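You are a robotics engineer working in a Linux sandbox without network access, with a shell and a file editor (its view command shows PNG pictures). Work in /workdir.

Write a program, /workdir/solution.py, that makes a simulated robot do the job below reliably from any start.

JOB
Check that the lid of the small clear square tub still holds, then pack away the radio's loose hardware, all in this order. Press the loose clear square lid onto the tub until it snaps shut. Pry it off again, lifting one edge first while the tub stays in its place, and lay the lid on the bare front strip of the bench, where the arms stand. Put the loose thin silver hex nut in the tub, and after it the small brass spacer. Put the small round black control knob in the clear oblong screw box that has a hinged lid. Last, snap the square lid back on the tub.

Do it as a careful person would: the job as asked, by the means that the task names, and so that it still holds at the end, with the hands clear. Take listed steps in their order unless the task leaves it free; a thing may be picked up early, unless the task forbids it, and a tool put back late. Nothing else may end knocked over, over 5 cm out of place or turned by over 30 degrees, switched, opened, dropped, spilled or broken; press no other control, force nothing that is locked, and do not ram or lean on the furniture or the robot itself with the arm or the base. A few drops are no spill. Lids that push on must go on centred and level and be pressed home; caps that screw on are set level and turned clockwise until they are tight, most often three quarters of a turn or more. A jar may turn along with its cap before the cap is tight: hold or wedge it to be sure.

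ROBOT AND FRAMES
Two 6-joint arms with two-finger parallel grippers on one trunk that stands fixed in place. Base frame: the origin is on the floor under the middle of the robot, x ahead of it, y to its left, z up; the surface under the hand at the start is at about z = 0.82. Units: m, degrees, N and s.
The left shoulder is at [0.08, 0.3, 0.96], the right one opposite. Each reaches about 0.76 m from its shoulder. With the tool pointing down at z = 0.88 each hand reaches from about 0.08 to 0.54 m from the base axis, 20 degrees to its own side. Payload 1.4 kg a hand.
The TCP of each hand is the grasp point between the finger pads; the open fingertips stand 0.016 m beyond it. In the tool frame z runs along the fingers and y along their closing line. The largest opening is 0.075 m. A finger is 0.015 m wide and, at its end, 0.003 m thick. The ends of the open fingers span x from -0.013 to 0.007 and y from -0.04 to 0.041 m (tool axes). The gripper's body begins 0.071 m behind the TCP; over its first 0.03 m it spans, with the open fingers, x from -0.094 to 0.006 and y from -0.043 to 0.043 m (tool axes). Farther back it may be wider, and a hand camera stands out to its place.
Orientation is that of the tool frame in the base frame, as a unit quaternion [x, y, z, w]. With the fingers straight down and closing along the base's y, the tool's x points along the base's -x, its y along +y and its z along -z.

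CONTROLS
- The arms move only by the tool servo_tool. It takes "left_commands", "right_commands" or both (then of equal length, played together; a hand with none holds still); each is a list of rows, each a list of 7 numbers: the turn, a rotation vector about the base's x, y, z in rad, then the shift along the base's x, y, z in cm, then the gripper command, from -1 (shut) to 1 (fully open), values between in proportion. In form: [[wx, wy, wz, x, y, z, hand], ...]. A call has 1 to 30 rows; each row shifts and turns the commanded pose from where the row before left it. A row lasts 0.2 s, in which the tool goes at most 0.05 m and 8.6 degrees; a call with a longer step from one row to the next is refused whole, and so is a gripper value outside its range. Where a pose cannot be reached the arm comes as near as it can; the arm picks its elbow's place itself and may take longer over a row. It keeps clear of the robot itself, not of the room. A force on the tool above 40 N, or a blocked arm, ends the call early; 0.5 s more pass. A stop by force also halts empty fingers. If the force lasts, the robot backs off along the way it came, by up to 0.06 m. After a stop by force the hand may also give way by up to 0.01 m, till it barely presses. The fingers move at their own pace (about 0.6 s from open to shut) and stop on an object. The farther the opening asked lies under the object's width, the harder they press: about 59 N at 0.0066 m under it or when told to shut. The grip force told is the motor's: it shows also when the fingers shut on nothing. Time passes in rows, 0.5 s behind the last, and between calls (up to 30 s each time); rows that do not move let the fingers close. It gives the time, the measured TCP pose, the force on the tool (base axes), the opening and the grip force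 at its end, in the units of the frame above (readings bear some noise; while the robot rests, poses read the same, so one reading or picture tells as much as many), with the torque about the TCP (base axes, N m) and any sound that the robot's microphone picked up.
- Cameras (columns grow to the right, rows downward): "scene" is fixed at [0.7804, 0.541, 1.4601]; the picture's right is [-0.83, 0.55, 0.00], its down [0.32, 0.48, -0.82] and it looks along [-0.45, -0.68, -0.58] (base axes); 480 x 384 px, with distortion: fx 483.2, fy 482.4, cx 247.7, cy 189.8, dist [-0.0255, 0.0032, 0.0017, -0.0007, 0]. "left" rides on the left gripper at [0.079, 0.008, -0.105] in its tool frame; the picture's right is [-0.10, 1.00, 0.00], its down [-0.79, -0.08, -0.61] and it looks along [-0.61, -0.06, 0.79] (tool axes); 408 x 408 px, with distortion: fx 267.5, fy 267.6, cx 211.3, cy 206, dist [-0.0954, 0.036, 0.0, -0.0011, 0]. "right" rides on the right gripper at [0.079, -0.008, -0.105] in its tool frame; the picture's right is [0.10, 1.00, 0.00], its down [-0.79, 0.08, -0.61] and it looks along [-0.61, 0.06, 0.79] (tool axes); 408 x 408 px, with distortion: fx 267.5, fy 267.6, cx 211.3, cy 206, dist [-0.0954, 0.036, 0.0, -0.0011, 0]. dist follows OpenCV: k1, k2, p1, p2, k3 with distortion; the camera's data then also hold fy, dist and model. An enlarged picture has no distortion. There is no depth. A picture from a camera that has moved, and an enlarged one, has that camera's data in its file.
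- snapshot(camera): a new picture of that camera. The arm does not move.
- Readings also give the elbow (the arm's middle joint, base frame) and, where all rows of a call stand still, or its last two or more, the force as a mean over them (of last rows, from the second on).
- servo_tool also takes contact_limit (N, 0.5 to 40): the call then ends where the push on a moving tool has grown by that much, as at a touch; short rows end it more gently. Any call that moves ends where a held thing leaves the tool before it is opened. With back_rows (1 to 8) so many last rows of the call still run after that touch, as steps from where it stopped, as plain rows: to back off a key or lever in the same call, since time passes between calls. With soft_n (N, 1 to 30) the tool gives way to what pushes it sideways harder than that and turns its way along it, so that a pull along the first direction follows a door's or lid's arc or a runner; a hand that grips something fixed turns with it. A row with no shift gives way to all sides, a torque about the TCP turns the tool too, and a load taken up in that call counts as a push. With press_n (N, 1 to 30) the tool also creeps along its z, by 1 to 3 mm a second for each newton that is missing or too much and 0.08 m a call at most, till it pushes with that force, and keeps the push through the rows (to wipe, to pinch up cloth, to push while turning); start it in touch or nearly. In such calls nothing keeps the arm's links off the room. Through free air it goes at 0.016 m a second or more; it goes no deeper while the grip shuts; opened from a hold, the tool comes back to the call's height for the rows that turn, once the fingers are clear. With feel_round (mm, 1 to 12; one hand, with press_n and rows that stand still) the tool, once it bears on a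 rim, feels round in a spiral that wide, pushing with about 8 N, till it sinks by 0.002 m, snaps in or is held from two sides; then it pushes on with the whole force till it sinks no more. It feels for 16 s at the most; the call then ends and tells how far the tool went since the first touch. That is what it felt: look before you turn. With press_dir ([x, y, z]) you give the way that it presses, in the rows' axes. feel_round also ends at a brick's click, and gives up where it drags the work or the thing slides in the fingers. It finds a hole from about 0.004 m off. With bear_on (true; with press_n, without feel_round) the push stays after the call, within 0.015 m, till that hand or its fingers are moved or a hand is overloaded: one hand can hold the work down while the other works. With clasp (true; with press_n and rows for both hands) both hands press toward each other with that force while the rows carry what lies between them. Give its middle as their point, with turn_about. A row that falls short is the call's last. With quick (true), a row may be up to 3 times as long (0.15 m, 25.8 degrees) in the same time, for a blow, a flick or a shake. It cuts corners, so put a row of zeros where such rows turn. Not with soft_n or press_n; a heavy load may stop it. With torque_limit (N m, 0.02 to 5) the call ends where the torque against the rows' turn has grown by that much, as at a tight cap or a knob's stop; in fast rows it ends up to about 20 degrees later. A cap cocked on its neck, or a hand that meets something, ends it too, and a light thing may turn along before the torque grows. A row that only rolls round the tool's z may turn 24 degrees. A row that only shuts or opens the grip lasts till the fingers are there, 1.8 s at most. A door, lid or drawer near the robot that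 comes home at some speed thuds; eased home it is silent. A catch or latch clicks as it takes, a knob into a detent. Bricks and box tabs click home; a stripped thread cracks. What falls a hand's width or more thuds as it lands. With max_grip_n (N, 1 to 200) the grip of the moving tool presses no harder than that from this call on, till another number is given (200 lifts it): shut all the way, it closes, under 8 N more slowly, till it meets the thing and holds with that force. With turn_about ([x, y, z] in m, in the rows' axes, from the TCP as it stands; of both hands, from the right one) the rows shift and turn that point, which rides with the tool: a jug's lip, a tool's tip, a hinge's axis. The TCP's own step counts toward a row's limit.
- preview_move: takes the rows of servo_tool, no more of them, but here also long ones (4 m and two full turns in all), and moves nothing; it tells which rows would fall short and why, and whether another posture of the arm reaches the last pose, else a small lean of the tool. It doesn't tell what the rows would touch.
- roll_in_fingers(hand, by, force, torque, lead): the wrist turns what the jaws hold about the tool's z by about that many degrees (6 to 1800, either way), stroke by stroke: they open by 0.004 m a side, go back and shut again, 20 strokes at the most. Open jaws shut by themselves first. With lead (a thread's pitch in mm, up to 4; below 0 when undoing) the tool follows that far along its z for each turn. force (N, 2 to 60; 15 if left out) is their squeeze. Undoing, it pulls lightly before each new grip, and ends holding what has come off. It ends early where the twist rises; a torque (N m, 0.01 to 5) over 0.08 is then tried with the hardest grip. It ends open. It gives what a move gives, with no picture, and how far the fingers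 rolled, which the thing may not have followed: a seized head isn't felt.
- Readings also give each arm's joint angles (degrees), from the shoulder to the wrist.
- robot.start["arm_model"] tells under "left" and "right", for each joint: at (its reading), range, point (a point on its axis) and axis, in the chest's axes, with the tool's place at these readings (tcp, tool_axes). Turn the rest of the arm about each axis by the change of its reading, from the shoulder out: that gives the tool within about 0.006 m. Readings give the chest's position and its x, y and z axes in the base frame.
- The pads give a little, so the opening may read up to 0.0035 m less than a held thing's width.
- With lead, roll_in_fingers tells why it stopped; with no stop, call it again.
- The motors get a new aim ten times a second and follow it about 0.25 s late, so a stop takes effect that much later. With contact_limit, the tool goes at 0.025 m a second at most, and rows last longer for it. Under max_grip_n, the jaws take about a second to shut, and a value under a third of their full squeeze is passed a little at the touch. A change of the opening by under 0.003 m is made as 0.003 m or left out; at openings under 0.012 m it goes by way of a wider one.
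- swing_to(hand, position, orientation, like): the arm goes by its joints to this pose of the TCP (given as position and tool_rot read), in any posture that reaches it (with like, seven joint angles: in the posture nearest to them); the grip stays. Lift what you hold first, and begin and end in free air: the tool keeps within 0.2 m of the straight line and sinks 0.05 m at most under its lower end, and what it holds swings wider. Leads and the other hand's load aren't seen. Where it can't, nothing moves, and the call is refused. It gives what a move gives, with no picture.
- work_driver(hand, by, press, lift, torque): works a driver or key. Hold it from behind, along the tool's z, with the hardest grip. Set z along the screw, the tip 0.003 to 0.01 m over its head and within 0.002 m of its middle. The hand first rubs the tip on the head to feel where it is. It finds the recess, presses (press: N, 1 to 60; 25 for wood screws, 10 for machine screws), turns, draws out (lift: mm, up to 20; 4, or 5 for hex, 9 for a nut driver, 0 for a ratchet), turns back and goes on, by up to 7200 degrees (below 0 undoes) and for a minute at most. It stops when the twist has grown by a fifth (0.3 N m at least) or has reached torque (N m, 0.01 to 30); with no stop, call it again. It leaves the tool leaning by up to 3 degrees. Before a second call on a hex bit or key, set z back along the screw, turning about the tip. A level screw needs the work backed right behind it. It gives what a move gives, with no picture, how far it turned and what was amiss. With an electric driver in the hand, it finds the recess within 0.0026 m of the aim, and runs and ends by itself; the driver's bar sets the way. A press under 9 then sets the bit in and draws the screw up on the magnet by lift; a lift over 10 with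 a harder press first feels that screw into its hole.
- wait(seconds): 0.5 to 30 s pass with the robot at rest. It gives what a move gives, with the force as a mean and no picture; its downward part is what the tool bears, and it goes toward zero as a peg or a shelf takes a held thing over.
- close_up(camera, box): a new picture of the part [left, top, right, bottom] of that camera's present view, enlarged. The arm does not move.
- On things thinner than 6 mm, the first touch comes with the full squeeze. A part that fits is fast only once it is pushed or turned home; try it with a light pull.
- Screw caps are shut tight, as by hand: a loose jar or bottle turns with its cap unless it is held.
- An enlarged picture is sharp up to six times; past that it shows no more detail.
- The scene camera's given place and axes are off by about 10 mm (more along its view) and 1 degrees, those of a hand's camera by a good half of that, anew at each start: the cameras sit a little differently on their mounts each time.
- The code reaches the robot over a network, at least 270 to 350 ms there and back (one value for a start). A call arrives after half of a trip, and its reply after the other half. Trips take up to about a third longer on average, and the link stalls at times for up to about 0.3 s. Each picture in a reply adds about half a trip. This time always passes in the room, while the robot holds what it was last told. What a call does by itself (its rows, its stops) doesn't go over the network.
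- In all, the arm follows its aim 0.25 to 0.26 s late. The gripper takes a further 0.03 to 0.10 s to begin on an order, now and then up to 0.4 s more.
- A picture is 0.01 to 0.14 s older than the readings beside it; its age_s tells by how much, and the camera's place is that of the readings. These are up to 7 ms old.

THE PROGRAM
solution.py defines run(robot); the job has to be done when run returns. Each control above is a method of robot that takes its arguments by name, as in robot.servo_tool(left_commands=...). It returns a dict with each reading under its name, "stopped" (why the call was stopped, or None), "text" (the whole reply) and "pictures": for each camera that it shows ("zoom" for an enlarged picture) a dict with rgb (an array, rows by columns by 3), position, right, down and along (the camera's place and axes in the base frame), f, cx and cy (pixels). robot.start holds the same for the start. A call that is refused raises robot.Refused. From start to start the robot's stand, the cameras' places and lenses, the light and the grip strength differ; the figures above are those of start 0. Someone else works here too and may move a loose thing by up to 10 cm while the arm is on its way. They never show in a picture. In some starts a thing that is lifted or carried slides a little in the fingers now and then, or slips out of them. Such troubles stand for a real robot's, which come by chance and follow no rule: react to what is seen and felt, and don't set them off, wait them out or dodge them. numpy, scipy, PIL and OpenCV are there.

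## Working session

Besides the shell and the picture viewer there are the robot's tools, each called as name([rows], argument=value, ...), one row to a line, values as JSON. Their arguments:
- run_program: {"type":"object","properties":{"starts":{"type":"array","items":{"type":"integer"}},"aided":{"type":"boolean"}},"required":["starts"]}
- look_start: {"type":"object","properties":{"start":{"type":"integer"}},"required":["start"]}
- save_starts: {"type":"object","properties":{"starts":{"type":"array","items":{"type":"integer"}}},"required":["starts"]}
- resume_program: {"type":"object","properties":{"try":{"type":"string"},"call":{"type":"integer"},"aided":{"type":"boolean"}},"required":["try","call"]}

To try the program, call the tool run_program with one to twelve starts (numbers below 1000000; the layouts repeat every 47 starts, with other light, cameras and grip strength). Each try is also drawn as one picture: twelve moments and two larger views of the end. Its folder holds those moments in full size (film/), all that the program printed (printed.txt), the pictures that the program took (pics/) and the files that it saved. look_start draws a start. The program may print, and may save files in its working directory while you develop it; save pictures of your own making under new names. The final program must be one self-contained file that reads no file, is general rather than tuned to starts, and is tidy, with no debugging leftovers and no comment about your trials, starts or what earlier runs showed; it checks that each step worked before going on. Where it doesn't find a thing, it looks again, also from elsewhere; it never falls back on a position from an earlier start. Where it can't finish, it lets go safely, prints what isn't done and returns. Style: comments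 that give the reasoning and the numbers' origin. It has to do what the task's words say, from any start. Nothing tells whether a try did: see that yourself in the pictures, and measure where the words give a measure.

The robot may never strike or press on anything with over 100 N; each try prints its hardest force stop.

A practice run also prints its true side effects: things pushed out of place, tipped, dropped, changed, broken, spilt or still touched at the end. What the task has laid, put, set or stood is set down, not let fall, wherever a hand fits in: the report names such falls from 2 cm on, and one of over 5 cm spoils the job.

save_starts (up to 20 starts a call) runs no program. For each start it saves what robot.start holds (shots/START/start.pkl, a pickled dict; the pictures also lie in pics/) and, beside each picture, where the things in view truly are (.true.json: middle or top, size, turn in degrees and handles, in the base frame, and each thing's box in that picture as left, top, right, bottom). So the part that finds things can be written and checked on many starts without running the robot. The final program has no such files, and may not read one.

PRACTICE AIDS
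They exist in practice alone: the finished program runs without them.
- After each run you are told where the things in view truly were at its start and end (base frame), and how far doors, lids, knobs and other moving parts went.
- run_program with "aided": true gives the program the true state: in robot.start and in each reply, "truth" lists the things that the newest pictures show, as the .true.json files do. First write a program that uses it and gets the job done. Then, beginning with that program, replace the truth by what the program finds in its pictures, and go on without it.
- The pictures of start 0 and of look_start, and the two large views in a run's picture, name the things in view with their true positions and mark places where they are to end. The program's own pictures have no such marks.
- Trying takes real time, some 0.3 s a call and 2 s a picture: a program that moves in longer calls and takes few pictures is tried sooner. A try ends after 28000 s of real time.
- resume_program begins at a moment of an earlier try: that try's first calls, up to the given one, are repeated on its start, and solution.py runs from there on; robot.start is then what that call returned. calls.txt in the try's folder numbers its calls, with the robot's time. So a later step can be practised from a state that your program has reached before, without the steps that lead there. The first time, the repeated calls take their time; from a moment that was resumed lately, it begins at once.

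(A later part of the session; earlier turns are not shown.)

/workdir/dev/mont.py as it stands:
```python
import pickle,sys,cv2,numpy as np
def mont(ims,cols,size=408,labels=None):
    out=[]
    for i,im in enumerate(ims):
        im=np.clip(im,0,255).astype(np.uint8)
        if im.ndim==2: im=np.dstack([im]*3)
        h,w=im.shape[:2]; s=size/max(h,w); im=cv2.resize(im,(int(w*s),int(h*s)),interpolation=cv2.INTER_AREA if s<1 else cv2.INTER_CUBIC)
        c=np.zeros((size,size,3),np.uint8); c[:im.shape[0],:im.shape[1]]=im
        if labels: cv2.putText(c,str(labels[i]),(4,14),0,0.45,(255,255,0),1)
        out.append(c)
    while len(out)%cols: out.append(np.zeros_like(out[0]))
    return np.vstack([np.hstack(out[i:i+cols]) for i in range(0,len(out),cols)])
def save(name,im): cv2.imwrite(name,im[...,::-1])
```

View /workdir/m0.png

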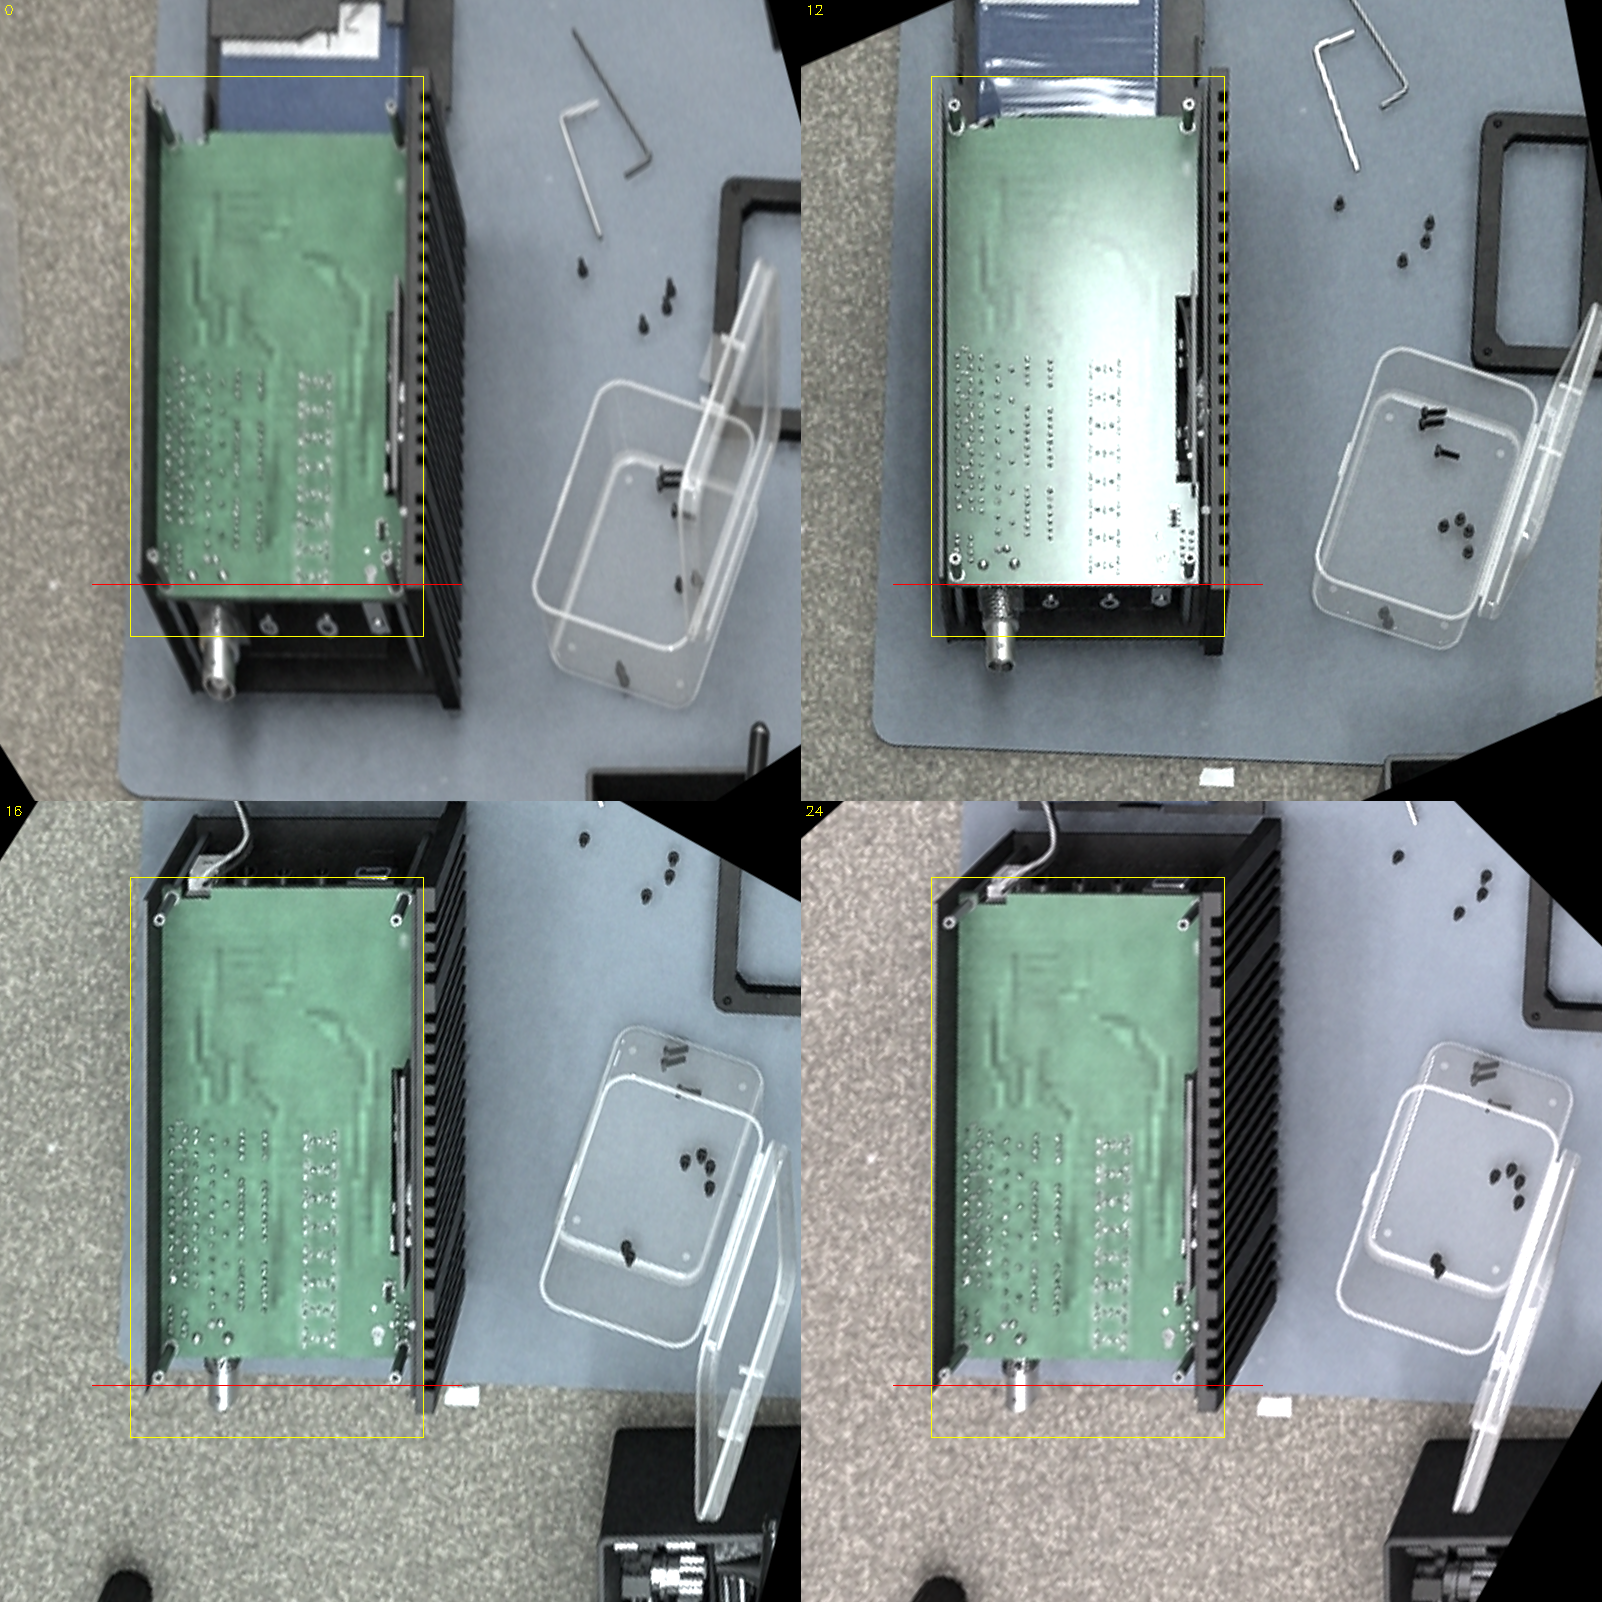

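```bash
cd /workdir; ls; ls src dev runs; wc -l src/* dev/*; cat src/10_views.py
```

```text
base0.py
dev
m0.png
m1.png
o9.txt
pics
runs
shots
solution.py
src
start0
tab.py
dev:
ba.py
fric.py
grid.py
head.py
kin.py
load.py
mont.py
reach.py
reach2.py
reach3.py
see.py
t1.py
t2.py
t3.py
t4.py
tips.py
tips2.py

runs:
002_start1
005_start4
006_start4
006_start9
007_start4
008_start3
009_start3
010_start1
011_start0
011_start12
011_start16
011_start24
011_start3
012_start24
013_start24
014_start24
015_start24
016_start24
017_start24

src:
10_views.py
20_arms.py
30_things.py
  192 src/10_views.py
  307 src/20_arms.py
   98 src/30_things.py
   79 dev/ba.py
   21 dev/fric.py
   24 dev/grid.py
   45 dev/head.py
   40 dev/kin.py
    8 dev/load.py
   13 dev/mont.py
   43 dev/reach.py
   41 dev/reach2.py
   24 dev/reach3.py
    8 dev/see.py
   32 dev/t1.py
   12 dev/t2.py
   61 dev/t3.py
   37 dev/t4.py
   29 dev/tips.py
   14 dev/tips2.py
 1128 total
import cv2
import numpy as np
from scipy.optimize import least_squares, minimize
from scipy.spatial.transform import Rotation

BENCH = 0.82                 # height of the bench top; the map is built on this plane
UP = np.array([0.0, 0.0, 1.0])


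class Failed(Exception):
    """A step cannot be finished; the message says why."""


def turn(vector):
    return Rotation.from_rotvec(vector).as_matrix()


def turn_between(a, b):
    """The rotation vector, in base axes, that takes orientation a to b."""
    return Rotation.from_matrix(b @ a.T).as_rotvec()


def about(axis, degrees):
    return Rotation.from_euler(axis, degrees, degrees=True).as_matrix()


def tool_axes(yaw=0.0, lean=0.0):
    """Fingers down, then leaning `lean` degrees so that they point towards the heading `yaw`.
    The closing line stays level and across that heading."""
    return about("z", yaw) @ about("y", -lean) @ np.diag([-1.0, 1.0, -1.0])


def nearest_angle(angle, wanted, period):
    """The angle equal to `angle` modulo `period` that lies nearest to `wanted`."""
    return wanted + (angle - wanted + period / 2) % period - period / 2


def blur(image, sigma):
    return cv2.GaussianBlur(image, (0, 0), sigma)


# ------------------------------------------------------------------ pictures

class View:
    """A picture with its camera: axes R (right, down, along as columns) and place t."""

    def __init__(self, picture, pose=None):
        self.rgb = picture["rgb"].astype(np.float32)
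        self.gray = self.rgb.mean(axis=2)
        self.K = np.array([[picture["f"], 0, picture["cx"]],
                           [0, picture.get("fy", picture["f"]), picture["cy"]], [0, 0, 1.0]])
        self.dist = np.array(picture.get("dist", np.zeros(5)), float)
        axes = np.c_[picture["right"], picture["down"], picture["along"]]
        self.told = Rotation.from_matrix(axes).as_matrix(), np.array(picture["position"], float)
        self.R, self.t = pose or self.told

    def project(self, points):
        local = (points - self.t) @ self.R
        depth = np.maximum(local[..., 2], 1e-3)
        # The lens model holds only inside the picture; the clip keeps far points outside of it.
        x, y = np.clip(local[..., 0] / depth, -2, 2), np.clip(local[..., 1] / depth, -2, 2)
        k1, k2, p1, p2, _ = self.dist
        r2 = x * x + y * y
        radial = 1 + k1 * r2 + k2 * r2 * r2
        u = x * radial + 2 * p1 * x * y + p2 * (r2 + 2 * x * x)
        v = y * radial + 2 * p2 * x * y + p1 * (r2 + 2 * y * y)
        return np.stack([u * self.K[0, 0] + self.K[0, 2], v * self.K[1, 1] + self.K[1, 2]], -1)

    def sample(self, image, points):
        """Values of an image of this view at a 2-D array of points in space; 0 outside."""
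        uv = self.project(points).astype(np.float32)
        return cv2.remap(image, uv[..., 0], uv[..., 1], cv2.INTER_LINEAR)

    def ground(self, z=BENCH):
        """Where the middle of the view meets the plane z. For a hand camera, whose lower half
        the gripper fills, the middle of the upper half."""
        ray = self.R @ np.linalg.solve(self.K, [self.gray.shape[1] / 2, self.gray.shape[0] * 0.35, 1])
        return self.t + ray * (z - self.t[2]) / min(ray[2], -0.2)


def level_grid(centre, half, step):
    """Points of a level square patch about `centre`: columns run along x, rows along y."""
    ticks = np.arange(-half, half + step / 2, step)
    x, y = np.meshgrid(ticks, ticks)
    return np.stack([x, y, np.zeros_like(x)], -1) + centre


def meet_bench(R, t, rays):
    """Where camera rays meet the bench; R and t may be one pose or one for each ray."""
    world = np.einsum("...ij,...j->...i", R, rays)
    return t[..., :2] + world[:, :2] * (BENCH - t[..., 2:]) / world[:, 2:]


class Speckle:
    """The bench's speckle in one view, as SIFT features of its top-down projection."""
    STEP = 0.0005            # about the hand cameras' pixel on the bench

    def __init__(self, view):
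        self.view = view
        grid = level_grid(view.ground(), 0.16, self.STEP)
        top = view.sample(view.gray, grid)
        # Equalise the contrast, and leave out the dark gripper and what lies outside the picture.
        lit = (top > 0.45 * np.percentile(top[top > 0], 80)).astype(np.uint8)
        detail = (top - blur(top, 5)) / (blur(top, 5) + 10)
        detail /= np.sqrt(blur(detail ** 2, 8)) + 0.01
        points, self.words = cv2.SIFT_create(3000, contrastThreshold=0.02).detectAndCompute(
            np.clip(128 + 40 * detail, 0, 255).astype(np.uint8), cv2.erode(lit, np.ones((15, 15))))
        pixels = np.array([p.pt for p in points]).reshape(-1, 2)
        self.rays = (grid[0, 0] + np.c_[pixels * self.STEP, np.zeros(len(pixels))] - view.t) @ view.R

    def places(self):
        return meet_bench(self.view.R, self.view.t, self.rays)

    def match(self, other):
        """Index pairs of the features that both views show and that lie in one plane."""
        none = np.zeros((0, 2), int)
        if min(len(self.rays), len(other.rays)) < 20:
            return none
        here, there = self.places(), other.places()
        pairs = np.array([(a.queryIdx, a.trainIdx)
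                          for a, b in cv2.BFMatcher().knnMatch(self.words, other.words, k=2)
                          if a.distance < 0.8 * b.distance], int).reshape(-1, 2)
        # 6 degrees of reading error at 0.3 m, in both views: more than that is a false match.
        pairs = pairs[np.linalg.norm(here[pairs[:, 0]] - there[pairs[:, 1]], axis=1) < 0.06]
        if len(pairs) < 20:
            return none
        _, fits = cv2.findHomography(here[pairs[:, 0]] * 1e3, there[pairs[:, 1]] * 1e3, cv2.RANSAC, 0.6)
        return pairs[fits.ravel() > 0] if fits is not None and fits.sum() >= 20 else none


class BenchMap:
    """Speckle features of the bench in a few views whose poses agree with each other.

    The joint readings are off by millimetres and degrees. Any later picture that shows some of the
    same speckle gives its camera's true pose over the bench to a few tenths of a millimetre."""

    def __init__(self):
        self.frames = []

    def build(self, views):
        """Adjust the views' poses until each speckle lies at one place, seen from all of them."""
        frames = [Speckle(view) for view in views]
        links = [(i, j, a.match(b)[::4]) for i, a in enumerate(frames) for j, b in enumerate(frames[:i])
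                 if np.linalg.norm(a.view.ground() - b.view.ground()) < 0.25]
        links = [link for link in links if len(link[2])]
        if not links:
            raise Failed("the hand cameras show no bench texture to measure against")
        first = np.concatenate([np.full(len(m), i) for i, _, m in links])
        second = np.concatenate([np.full(len(m), j) for _, j, m in links])
        rays1 = np.concatenate([frames[i].rays[m[:, 0]] for i, _, m in links])
        rays2 = np.concatenate([frames[j].rays[m[:, 1]] for _, j, m in links])
        R0, t0 = np.array([v.R for v in views]), np.array([v.t for v in views])

        def poses(x):
            x = x.reshape(-1, 6)
            return turn(x[:, :3]) @ R0, t0 + x[:, 3:]

        def misfit(x):
            R, t = poses(x)
            apart = meet_bench(R[first], t[first], rays1) - meet_bench(R[second], t[second], rays2)
            # As an angle (1 mrad is a quarter pixel), so that a smaller map is no better fit.
            apart /= (t[first, 2:] + t[second, 2:]) / 2 - BENCH
            return np.r_[apart.ravel() / 0.001, (x.reshape(-1, 6) / np.repeat([0.1, 0.01], 3)).ravel()]

        x = least_squares(misfit, np.zeros(6 * len(views)), x_scale="jac").x
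        x = least_squares(misfit, x, x_scale="jac", loss="soft_l1", f_scale=2).x
        for view, R, t in zip(views, *poses(x)):
            view.R, view.t = R, t
        self.frames = [frames[i] for i in sorted({*first, *second})]

    def rescale(self, factor, about_point):
        for frame in self.frames:
            frame.view.t = about_point + (frame.view.t - about_point) * factor

    def locate(self, view):
        """Correct the view's pose by the speckle that it shows. Tells whether that worked."""
        if not self.frames:
            return False
        new = Speckle(view)
        rays, places = [], []
        for frame in sorted(self.frames, key=lambda f: np.linalg.norm(f.view.ground() - view.ground()))[:3]:
            pairs = new.match(frame)
            rays.append(new.rays[pairs[:, 0]])
            places.append(frame.places()[pairs[:, 1]])
        rays, places = np.concatenate(rays), np.concatenate(places)
        # A small or narrow patch of speckle leaves the camera's tilt open.
        if len(rays) < 40 or np.sqrt(np.linalg.eigvalsh(np.cov(places.T))[0]) < 0.008:
            return False
        x = least_squares(lambda x: (meet_bench(turn(x[:3]) @ view.R, view.t + x[3:], rays) - places).ravel(),
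                          np.zeros(6), x_scale="jac", loss="soft_l1", f_scale=0.0003).x
        view.R, view.t = turn(x[:3]) @ view.R, view.t + x[3:]
        return True
```

```bash
cd /workdir; cat src/20_arms.py
```

```text
# ------------------------------------------------------------------ arms

OPEN = 0.075                 # the largest opening
TIP = 0.016                  # the fingertips stand this far beyond the TCP ...
TIP_HALF = 0.006             # ... and end in an edge that runs this far to either side along the tool's x
# How far each joint rests behind its command for friction, from moving it to and fro.
DEAD_BAND = np.radians([0.2, 0.65, 0.35, 0.25, 0.2, 0.25])
STIFFNESS = np.array([80, 80, 80, 10, 10, 10.0])     # N m/rad, from pressing on the bench


def damped_solve(jacobian, step):
    return np.linalg.solve(jacobian.T @ jacobian + 1e-6 * np.eye(6), jacobian.T @ step)


class Link:
    """The connection to the robot, with its newest readings and what it has heard."""

    def __init__(self, robot):
        self.robot, self.readings, self.heard = robot, robot.start, ""

    def call(self, name, **arguments):
        reply = getattr(self.robot, name)(**arguments)
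        if "left_position" in reply:
            self.readings = reply
        self.heard += str(reply.get("heard", "")) + " "
        return reply


class Kinematics:
    """One arm's chain as robot.start describes it. Angles are in rad."""

    def __init__(self, model, chest):
        self.used = [i for i, axis in enumerate(model["axis"]) if any(axis)]
        self.at = np.radians(model["at"])[self.used]
        self.low, self.high = np.radians(model["range"])[self.used].T
        self.axes = np.array(model["axis"])[self.used]
        self.axes /= np.linalg.norm(self.axes, axis=1, keepdims=True)
        self.points = np.array(model["point"])[self.used] + chest
        self.tcp = np.array(model["tcp"]) + chest
        self.tool = Rotation.from_matrix(np.transpose(model["tool_axes"])).as_matrix()
        # The elbow is straight at 14 degrees; beyond, the arm would fold the other way.
        self.low[2] = np.radians(15)

    def forward(self, q):
        """The TCP, the tool's axes, and the Jacobian (rows: shift, then turn)."""
        R, t, axes, points = np.eye(3), np.zeros(3), [], []
        for axis, point, step in zip(self.axes, self.points, turn(self.axes * (q - self.at)[:, None])):
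            axes.append(R @ axis)
            points.append(R @ point + t)
            R, t = R @ step, t + R @ (point - step @ point)
        tcp = R @ self.tcp + t
        return tcp, R @ self.tool, np.c_[np.cross(axes, tcp - np.array(points)), axes].T

    def inverse(self, p, R, q=None):
        """Joint angles within the limits that give this pose, or None."""
        q = self.at if q is None else q
        for _ in range(60):
            here, axes, jacobian = self.forward(q)
            miss = np.r_[p - here, turn_between(axes, R)]
            if np.abs(miss).max() < 2e-5:
                return q
            step = damped_solve(jacobian, miss)
            q = np.clip(q + step / max(1, np.abs(step).max() / 0.3), self.low, self.high)
        return None

    def room(self, p, R):
        """Degrees that the joint nearest to its end has left at this pose; -1 if out of reach."""
        q = self.inverse(p, R)
        return -1 if q is None else np.degrees(np.minimum(q - self.low, self.high - q).min())


def find_fingertip(view, side):
    """Where the outline of an open finger ends, on the plane of the tips. `view` is in tool axes."""
    step = 0.0001
    grid = level_grid(np.array([0.004, side * 0.039, TIP]), 0.018, step)
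    patch = view.sample(view.gray, grid)
    dark, light = np.percentile(patch, 4), np.percentile(patch[:, 200:], 60)
    _, labels, stats, _ = cv2.connectedComponentsWithStats((blur(patch, 2) < (dark + light) / 2).astype(np.uint8))
    finger = labels == 1 + np.argmax(stats[1:, cv2.CC_STAT_AREA])
    end = np.flatnonzero(finger.sum(axis=0) >= 10)[-1]
    return grid[0, 0] + np.array([end, np.nonzero(finger[:, max(end - 20, 0):end + 1])[0].mean(), 0]) * step


class Arm:
    """One arm. All poses that go in and out are true ones over the bench map, not readings."""

    def __init__(self, name, link, bench):
        self.name, self.link, self.bench = name, link, bench
        self.side = 1 if name == "left" else -1
        self.chain = Kinematics(link.readings["arm_model"][name], np.array(link.readings["chest position"]))
        self.opening = OPEN
        self.slack = np.zeros(6)                     # command minus reading of each joint
        self.errors = []                             # (regressors, true minus read pose) at each picture
        self.weights, self.rest = np.zeros(15), np.zeros(6)
        p, R = self.read()
        told_R, told_t = View(link.readings["pictures"][name]).told
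        self.camera = R.T @ told_R, R.T @ (told_t - p)   # in tool axes

    # ---- readings

    def reading(self, what):
        return np.array(self.link.readings[f"{self.name}_{what}"], float)

    def read(self):
        return self.reading("position"), Rotation.from_quat(self.reading("tool_rot")).as_matrix()

    def joints(self):
        """The joint angles; they are told to 0.1 degrees only, so the finer pose refines them."""
        told = np.radians(self.reading("joint angles"))[self.chain.used]
        p, R = self.read()
        here, axes, jacobian = self.chain.forward(told)
        return told + damped_solve(jacobian, np.r_[p - here, turn_between(axes, R)])

    def gap(self):
        return float(self.reading("finger_gap"))

    def regressors(self, q):
        """How the true pose departs from the read one for: an offset in each joint, sag in the three
        that bear weight, a shift of the whole arm, and a turn of the hand. Scaled to likely sizes."""
        p, R, jacobian = self.chain.forward(q)
        weight_torque = np.r_[-UP, np.cross(R @ [-0.044, 0, -0.12], -UP)] @ jacobian
        return np.c_[jacobian * 0.03, (jacobian * weight_torque)[:, 1:4] * 0.05,
                     np.eye(6, 3) * 0.01, np.r_[np.zeros((3, 3)), R] * 0.01]

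    def error(self, q):
        return self.regressors(q) @ self.weights + self.rest

    def pose(self):
        p, R = self.read()
        error = self.error(self.joints())
        return p + error[:3], turn(error[3:]) @ R

    def to_reading(self, p, R):
        """The read pose, and joint angles, at which the tool truly has the pose p, R."""
        q = self.joints()
        for _ in range(3):
            error = self.error(q)
            aim = p - error[:3], turn(-error[3:]) @ R
            q = self.chain.inverse(*aim, q)
            if q is None:
                raise Failed(f"the {self.name} arm cannot reach {np.round(p, 3)}")
        return aim, q

    # ---- pictures

    def snapshot(self):
        """A picture, posed by the readings as corrected so far."""
        p, R = self.pose()
        picture = self.link.call("snapshot", camera=self.name)["pictures"][self.name]
        return View(picture, (R @ self.camera[0], p + R @ self.camera[1]))

    def look(self):
        """A picture, posed by the bench map where that can be done; the arm learns from it."""
        view = self.snapshot()
        view.located = self.bench.locate(view)
        if view.located:
            self.learn(view, self.joints(), *self.read())
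        return view

    def zoom(self, view, centre, radius):
        """An enlarged picture around a point, from where `view` was just taken."""
        return zoom(self.link, self.name, view, centre, radius)

    def learn(self, view, q, read_p, read_R):
        """Refit the error model, and make it exact at the pose of this newest picture."""
        R = view.R @ self.camera[0].T
        error = np.r_[view.t - R @ self.camera[1] - read_p, turn_between(read_R, R)]
        self.errors.append((self.regressors(q), error))
        A, b = (np.concatenate([entry[k] / (POSE_NOISE[:, None] if k == 0 else POSE_NOISE)
                                for entry in self.errors]) for k in (0, 1))
        self.weights = np.linalg.solve(A.T @ A + np.eye(A.shape[1]), A.T @ b)
        self.rest = error - self.regressors(q) @ self.weights

    def calibrate_camera(self):
        """Find where the camera truly sits on the hand, from the open fingertips in its picture."""
        view = self.snapshot()
        view.R, view.t = R, t = self.camera
        close = self.zoom(view, np.array([0.004, 0, TIP]), 0.062)
        seen = (np.array([find_fingertip(close, side) for side in (-1, 1)]) - t) @ R
        # The outline ends at this corner of a finger: the mean over many mounts of the camera.
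        corners = np.array([[0.0066, side * (self.gap() / 2 + 0.0018), 0.014] for side in (-1, 1)])

        def misfit(x):
            local = (corners - t - x[3:]) @ turn(x[:3]) @ R
            return np.r_[(local[:, :2] / local[:, 2:] - seen[:, :2] / seen[:, 2:]).ravel() / 0.001,
                         x / np.repeat([0.006, 0.005], 3)]

        x = least_squares(misfit, np.zeros(6), x_scale=0.01).x
        self.camera = turn(x[:3]) @ R, t + x[3:]

    # ---- moves

    def play(self, steps, **options):
        """Send steps (shift in m, then turn in rad) as rows. Returns why they were stopped, or None."""
        grip = float(np.clip(2 * self.opening / OPEN - 1, -1, 1))
        rows = [[*map(float, step[3:]), *map(float, step[:3] * 100), grip] for step in steps]
        for first in range(0, len(rows), 30):
            reply = self.link.call("servo_tool", **{f"{self.name}_commands": rows[first:first + 30]}, **options)
            if reply["stopped"]:
                return reply["stopped"]
        return None

    def shift(self, shift, spin=(0, 0, 0), pace=0.01, **options):
        """Move the command by a set amount, whatever the arm does: for moves in contact."""
        step = np.r_[shift, spin].astype(float)
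        count = int(max(np.linalg.norm(shift) / pace, np.linalg.norm(spin) / (4 * pace), 0.1) + 0.999)
        return self.tracked([step / count] * count, **options)

    def tracked(self, steps, **options):
        """Play steps and keep account of how far the command then leads each joint."""
        q = self.joints() + self.slack
        p, R, _ = self.chain.forward(q)
        for step in steps:
            p, R = p + step[:3], turn(step[3:]) @ R
        stopped = self.play(steps, **options)
        command = None if stopped else self.chain.inverse(p, R, q)
        self.slack = np.zeros(6) if command is None else command - self.joints()
        return stopped

    def steps_between(self, start, goal, count):
        """Steps of the tool that take all joints evenly from `start` to `goal`."""
        poses = [self.chain.forward(q)[:2] for q in np.linspace(start, goal, count + 1)]
        return np.array([np.r_[b[0] - a[0], turn_between(a[1], b[1])] for a, b in zip(poses, poses[1:])])

    def push(self, force, point, count=4, **options):
        """Add a force, acting at a point of the work, to what the arm exerts.

        The joints are springs. A command straight into the work would push mostly sideways and bend
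        the soft wrist, so each joint is wound up by just the torque that this force needs."""
        q = self.joints()
        wrench = np.r_[force, np.cross(point - self.pose()[0], force)]
        wind = wrench @ self.chain.forward(q)[2] / STIFFNESS
        return self.tracked(self.steps_between(q + self.slack, q + self.slack + wind, count), **options)

    def relax(self):
        """Take the command back to where the joints are, so that the arm presses on nothing."""
        q = self.joints()
        self.tracked(self.steps_between(q + self.slack, q, 2 + int(np.abs(self.slack).max() / 0.04)))

    def in_joints(self, step, q=None):
        return damped_solve(self.chain.forward(self.joints() if q is None else q)[2], step)

    def move(self, p, R=None, pace=0.02, by_joints=False, **options):
        """Go to a pose in free air, on a straight line or, for long ways, evenly in all joints.

        Friction holds each joint back by its dead band, so the command leads it by as much."""
        (aim_p, aim_R), goal = self.to_reading(p, self.pose()[1] if R is None else R)
        (here, axes), start = self.read(), self.joints()
        way = np.r_[aim_p - here, turn_between(axes, aim_R)]
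        count = int(max(np.linalg.norm(way[:3]) / pace, np.linalg.norm(way[3:]) / (4 * pace), 1) + 0.999)
        if by_joints:
            steps = self.steps_between(start, goal, count)
            ahead = goal - start
        else:
            steps = np.tile(way / count, (count, 1))
            ahead = self.in_joints(way, goal)
        early = min(count, 2)
        steps[:early] += self.chain.forward(start)[2] @ self.take_up(ahead, 1.0) / early
        stopped = self.tracked(steps, **options)
        self.slack = np.clip(self.slack, -2 * DEAD_BAND, 2 * DEAD_BAND)
        return stopped

    def take_up(self, ahead, share):
        """What each joint's command must gain before that joint starts to move towards `ahead`."""
        sign = np.sign(ahead) * (np.abs(ahead) > np.radians(0.05))
        return sign * np.maximum(share * DEAD_BAND - sign * self.slack, 0)

    def miss(self, p, R):
        here, axes = self.pose()
        return np.r_[p - here, turn_between(axes, R)]

    def settle(self, p, R, flat=0.0005, high=0.0015, degrees=0.5, tries=12):
        """Creep up on a nearby pose until within the tolerances; tells whether it got there.

        The joints stick and slip by a few tenths of a degree, at random, so this takes small steps
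        that leave alone what is good enough already, and stops at the first good reading."""
        tolerance = np.r_[flat, flat, high, np.full(3, np.radians(degrees))]
        for _ in range(tries):
            miss = self.miss(p, R) / tolerance
            if np.abs(miss).max() < 1:
                return True
            jacobian = self.chain.forward(self.joints())[2]
            scaled = jacobian / tolerance[:, None]
            # Joints with much friction are spared, and steps fall 30 % short: a slip overshoots.
            ahead = 0.7 * np.linalg.solve(scaled.T @ scaled + np.diag((DEAD_BAND / 4.4e-5) ** 2), scaled.T @ miss)
            self.tracked([jacobian @ (ahead + self.take_up(ahead, 0.7))])
        return np.abs(self.miss(p, R) / tolerance).max() < 1

    def grip(self, opening, **options):
        self.opening = opening
        self.play([np.zeros(6)] * 2, **options)


POSE_NOISE = np.repeat([0.0005, 0.003], 3)       # what play in the joints leaves unexplained: m, rad


def zoom(link, camera, view, centre, radius):
    """An enlarged picture of the ball about `centre`, posed as `view`, the camera's present one."""
    height, width = view.gray.shape
    u, v = view.project(centre)
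    half = np.clip(view.K[0, 0] * radius / ((centre - view.t) @ view.R[:, 2]), height / 12, height / 2 - 1)
    wide = half * width / height
    u, v = np.clip(u, wide, width - 1 - wide), np.clip(v, half, height - 1 - half)
    box = [int(u - wide), int(v - half), int(u + wide), int(v + half)]
    return View(link.call("close_up", camera=camera, box=box)["pictures"]["zoom"], (view.R, view.t))
```

```bash
cd /workdir; cat src/30_things.py; cat dev/head.py; cat dev/load.py; cat dev/see.py
```

```text
# ------------------------------------------------------------------ things in pictures

class Seen:
    """Where a thing was seen: its middle, its heading in degrees, and how clear the sight was."""

    def __init__(self, centre, yaw=0.0, score=0.0):
        self.centre, self.yaw, self.score = np.array(centre, float), yaw, score

    def axes(self):
        return about("z", self.yaw)


def top_down(view, centre, half, step):
    """The view laid onto a level patch, as log brightness (so contrasts are ratios), and its grid."""
    grid = level_grid(np.asarray(centre, float), half, step)
    return np.log(view.sample(view.gray, grid) + 5), grid


class Outline:
    """A rounded rectangle that shows as a bright line (a clear rim) or as a bright face (the lid)."""

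    def __init__(self, size, line):
        self.size, self.line = np.array(size), line
        self.straight = self.size - 0.014            # the corners are rounded by 5 to 7 mm

    def answer(self, profile, step):
        """How much each place along axis 0, which runs outwards, looks like this outline."""
        reach = round((0.0015 if self.line else 0.001) / step)
        inner, outer = np.roll(profile, reach, 0), np.roll(profile, -reach, 0)
        return profile - np.maximum(inner, outer) if self.line else inner - outer

    def search(self, view, centre, half):
        """The best place in a level patch. The score, up to 1, is that of its two weakest sides."""
        step = 0.0005
        top, grid = top_down(view, centre, half + self.size.max() / 2, step)
        top, middle, best = blur(top, 0.8), (len(top) - 1) / 2, Seen(centre, 0, -1)
        for yaw in range(0, 90 if self.size[0] == self.size[1] else 180, 2):
            warp = cv2.getRotationMatrix2D((middle, middle), yaw, 1)
            turned, sides = cv2.warpAffine(top, warp, top.shape), []
            for axis, image in enumerate([turned.T, turned]):
                for sign in (1, -1):
                    # Clipped at a contrast of 10 %, so that a glint counts for no more than an edge.
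                    edge = np.clip(self.answer(cv2.blur(image[::sign], (7, 1)), step) / 0.1, -1, 1)
                    edge = cv2.blur(edge, (round(self.straight[1 - axis] / step), 1))
                    edge = np.roll(cv2.dilate(edge, np.ones((3, 1))), -round(self.size[axis] / 2 / step), 0)[::sign]
                    sides.append(edge if axis else edge.T)
            pairs = [sides[i] + sides[j] for i in range(4) for j in range(i)]
            score = np.min(pairs, axis=0) / 2
            _, peak, _, place = cv2.minMaxLoc(score)
            if peak > best.score:
                pixel = cv2.invertAffineTransform(warp) @ [*place, 1]
                best = Seen(grid[0, 0] + np.r_[pixel * step, 0], yaw, peak)
        return best

    def measure(self, view, centre, axes, window):
        """Points on the outline, near where it is expected, for five pieces of each side.
        Each is (place along the side, side's normal, distance out, contrast) in the thing's plane."""
        step, found = 0.00005, []
        across = np.arange(-window - 0.0015, window + 0.0015, step)
        for normal in np.array([[1, 0], [0, 1], [-1, 0], [0, -1]]):
            along = np.array([-normal[1], normal[0]])
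            out, length = abs(normal) @ self.size / 2, abs(along) @ self.straight
            run = np.linspace(-length / 2, length / 2, 200)
            flat = (out + across)[:, None, None] * normal + run[None, :, None] * along
            strip = np.log(view.sample(view.gray, centre + flat @ axes[:, :2].T) + 5)
            profiles = cv2.GaussianBlur(strip.reshape(len(across), 5, -1).mean(axis=2), (1, 0), 0, sigmaY=5)
            if self.line:
                answers = self.answer(profiles, step)
            else:
                answers = np.roll(profiles, 10, 0) - np.roll(profiles, -10, 0)
            answers = answers[30:-30]
            for place, peak, contrast in zip(run.reshape(5, -1).mean(axis=1), answers.argmax(axis=0), answers.max(axis=0)):
                if contrast > 0.04 and 0 < peak < len(answers) - 1:
                    found.append([place, *normal, across[30 + peak]])
        return np.array(found).reshape(-1, 4)

    def refine(self, view, centre, axes):
        """Fit the outline in its plane. Returns the middle, the axes, how much larger it looks than
        it should, and the share of the outline that bears the fit out."""
        growth, share = 0.0, 0.0
        for window in (0.003, 0.002):
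            place, nx, ny, out = self.measure(view, centre, axes, window).T
            if len(out) < 6:
                return centre, axes, 0.0, 0.0
            A = np.c_[nx, ny, -place, np.ones_like(nx)]
            x = least_squares(lambda x: np.r_[A @ x - out, x * [0.01, 0.01, 0.001, 0.1]], np.zeros(4),
                              x_scale="jac", loss="cauchy", f_scale=0.0003).x
            centre, axes = centre + axes[:, :2] @ x[:2], axes @ turn(UP * x[2])
            growth, share = 2 * x[3] / self.size.mean(), np.sum(np.abs(A @ x - out) < 0.0004) / 20
        return centre, axes, growth, share


TUB_HEIGHT, LID_HEIGHT, BOX_HEIGHT = 0.024, 0.0045, 0.026
TUB_RIM = Outline((0.0589, 0.0589), line=True)         # the middle of the 1 mm wall
LID_FACE = Outline((0.0618, 0.0618), line=False)     # the milky top; the skirt is 63 mm wide
BOX_RIM = Outline((0.080, 0.056), line=True)


import pickle, time, glob, io
np.set_printoptions(precision=2, suppress=True, linewidth=170)
REC=[]
def rec(tag,view,**k):
    REC.append(dict(tag=tag,rgb=view.rgb.astype(np.uint8),K=view.K,dist=view.dist,R=view.R.copy(),t=view.t.copy(),told=view.told,truth=dict(TRUTH),**k))
def dump(**k): pickle.dump(dict(rec=REC,**k),open('rec.pkl','wb'))
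def show(a,p=None,R=None,tag=''):
    q,Q=a.pose()
    if p is None: p,R=np.zeros(3),Q
    print(f"#{a.link.count} {a.link.readings['time_s']:.1f} {tag} {a.name}",(q-p)*1e3,'deg',np.degrees(turn_between(R,Q)),'F',a.reading('wrist_force'),'T',a.reading('wrist_torque'),'gap %.1f'%(a.gap()*1e3),a.link.readings.get('stopped') or '')
TRUTH={}
def truth(*names):
    for k,t in TRUTH.items():
        if any(n in k for n in names): print('   truth',k,t['centre'],t.get('yaw'),'tilt',t.get('tilt'),t.get('foot_top_z'))
KEYS=set()
class TLink(Link):
    count=0
    def call(s,name,**k):
        r=Link.call(s,name,**k); s.count+=1
        for t in r.get('truth') or []: TRUTH[t['name']]=t
        for key in r:
            if key not in KEYS and KEYS and not key.startswith(('left','right','taken')) and not key[0].isdigit(): print('   key',key,str(r[key])[:200] if key not in('pictures','truth') else '')
        KEYS.update(r)
        t=r.get('text','')
        for line in t.split('\n'):
            if any(w in line.lower() for w in ('click','sound','thud','heard','short','reach','snap','slid','left the')): print('   text:',line[:300])
        return r
class _P(pickle.Pickler):
    def persistent_id(s,o):
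        if o is s.robot: return 'robot'
        if isinstance(o,type) and globals().get(o.__name__) is o and o.__module__==Link.__module__: return 'c:'+o.__name__
class _U(pickle.Unpickler):
    def persistent_load(s,k): return s.robot if k=='robot' else globals()[k[2:]]
def checkpoint(name,link,state):
    with open(name+'.ck','wb') as f:
        p=_P(f,2); p.robot=link.robot; p.dump((link,state))
    print('checkpoint',name,'call',link.count)
def restore(path,robot):
    u=_U(open(path,'rb')); u.robot=robot; link,state=u.load()
    if 'left_position' in robot.start: link.readings=robot.start
    print('restored at',link.count,robot.start.get('time_s'))
    return link,state
def yaw_of(A): return np.degrees(np.arctan2(A[1,0],A[0,0]))
import sys,pickle,glob
sys.path.insert(0,'/workdir/dev')
from mont import *
for f in sorted(glob.glob('/workdir/src/[1-3]*.py')): exec(compile(open(f).read(),f,'exec'))
np.set_printoptions(precision=2, suppress=True, linewidth=170)
def V(r):
    v=View.__new__(View); v.rgb=r['rgb'].astype(np.float32); v.gray=v.rgb.mean(2); v.K=r['K']; v.dist=r['dist']; v.R=r['R'].copy(); v.t=r['t'].copy(); v.told=r['told']; return v
def recs(run): return pickle.load(open(f'/workdir/runs/{run}/rec.pkl','rb'))
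import sys,glob
sys.path.insert(0,'/workdir/dev')
from mont import *
run=sys.argv[1] if len(sys.argv)>1 and sys.argv[1]!='-' else sorted(glob.glob('/workdir/runs/*'))[-1].split('/')[-1]
pat=sys.argv[2].split(',') if len(sys.argv)>2 else ['']
R=[r for r in pickle.load(open(f'/workdir/runs/{run}/rec.pkl','rb'))['rec'] if any(p in r['tag'] for p in pat)]
cols=int(sys.argv[3]) if len(sys.argv)>3 else 5
save('/workdir/m0.png',mont([r['rgb'] for r in R],cols,1600//cols,[r['tag'] for r in R])); print(run,len(R))
```

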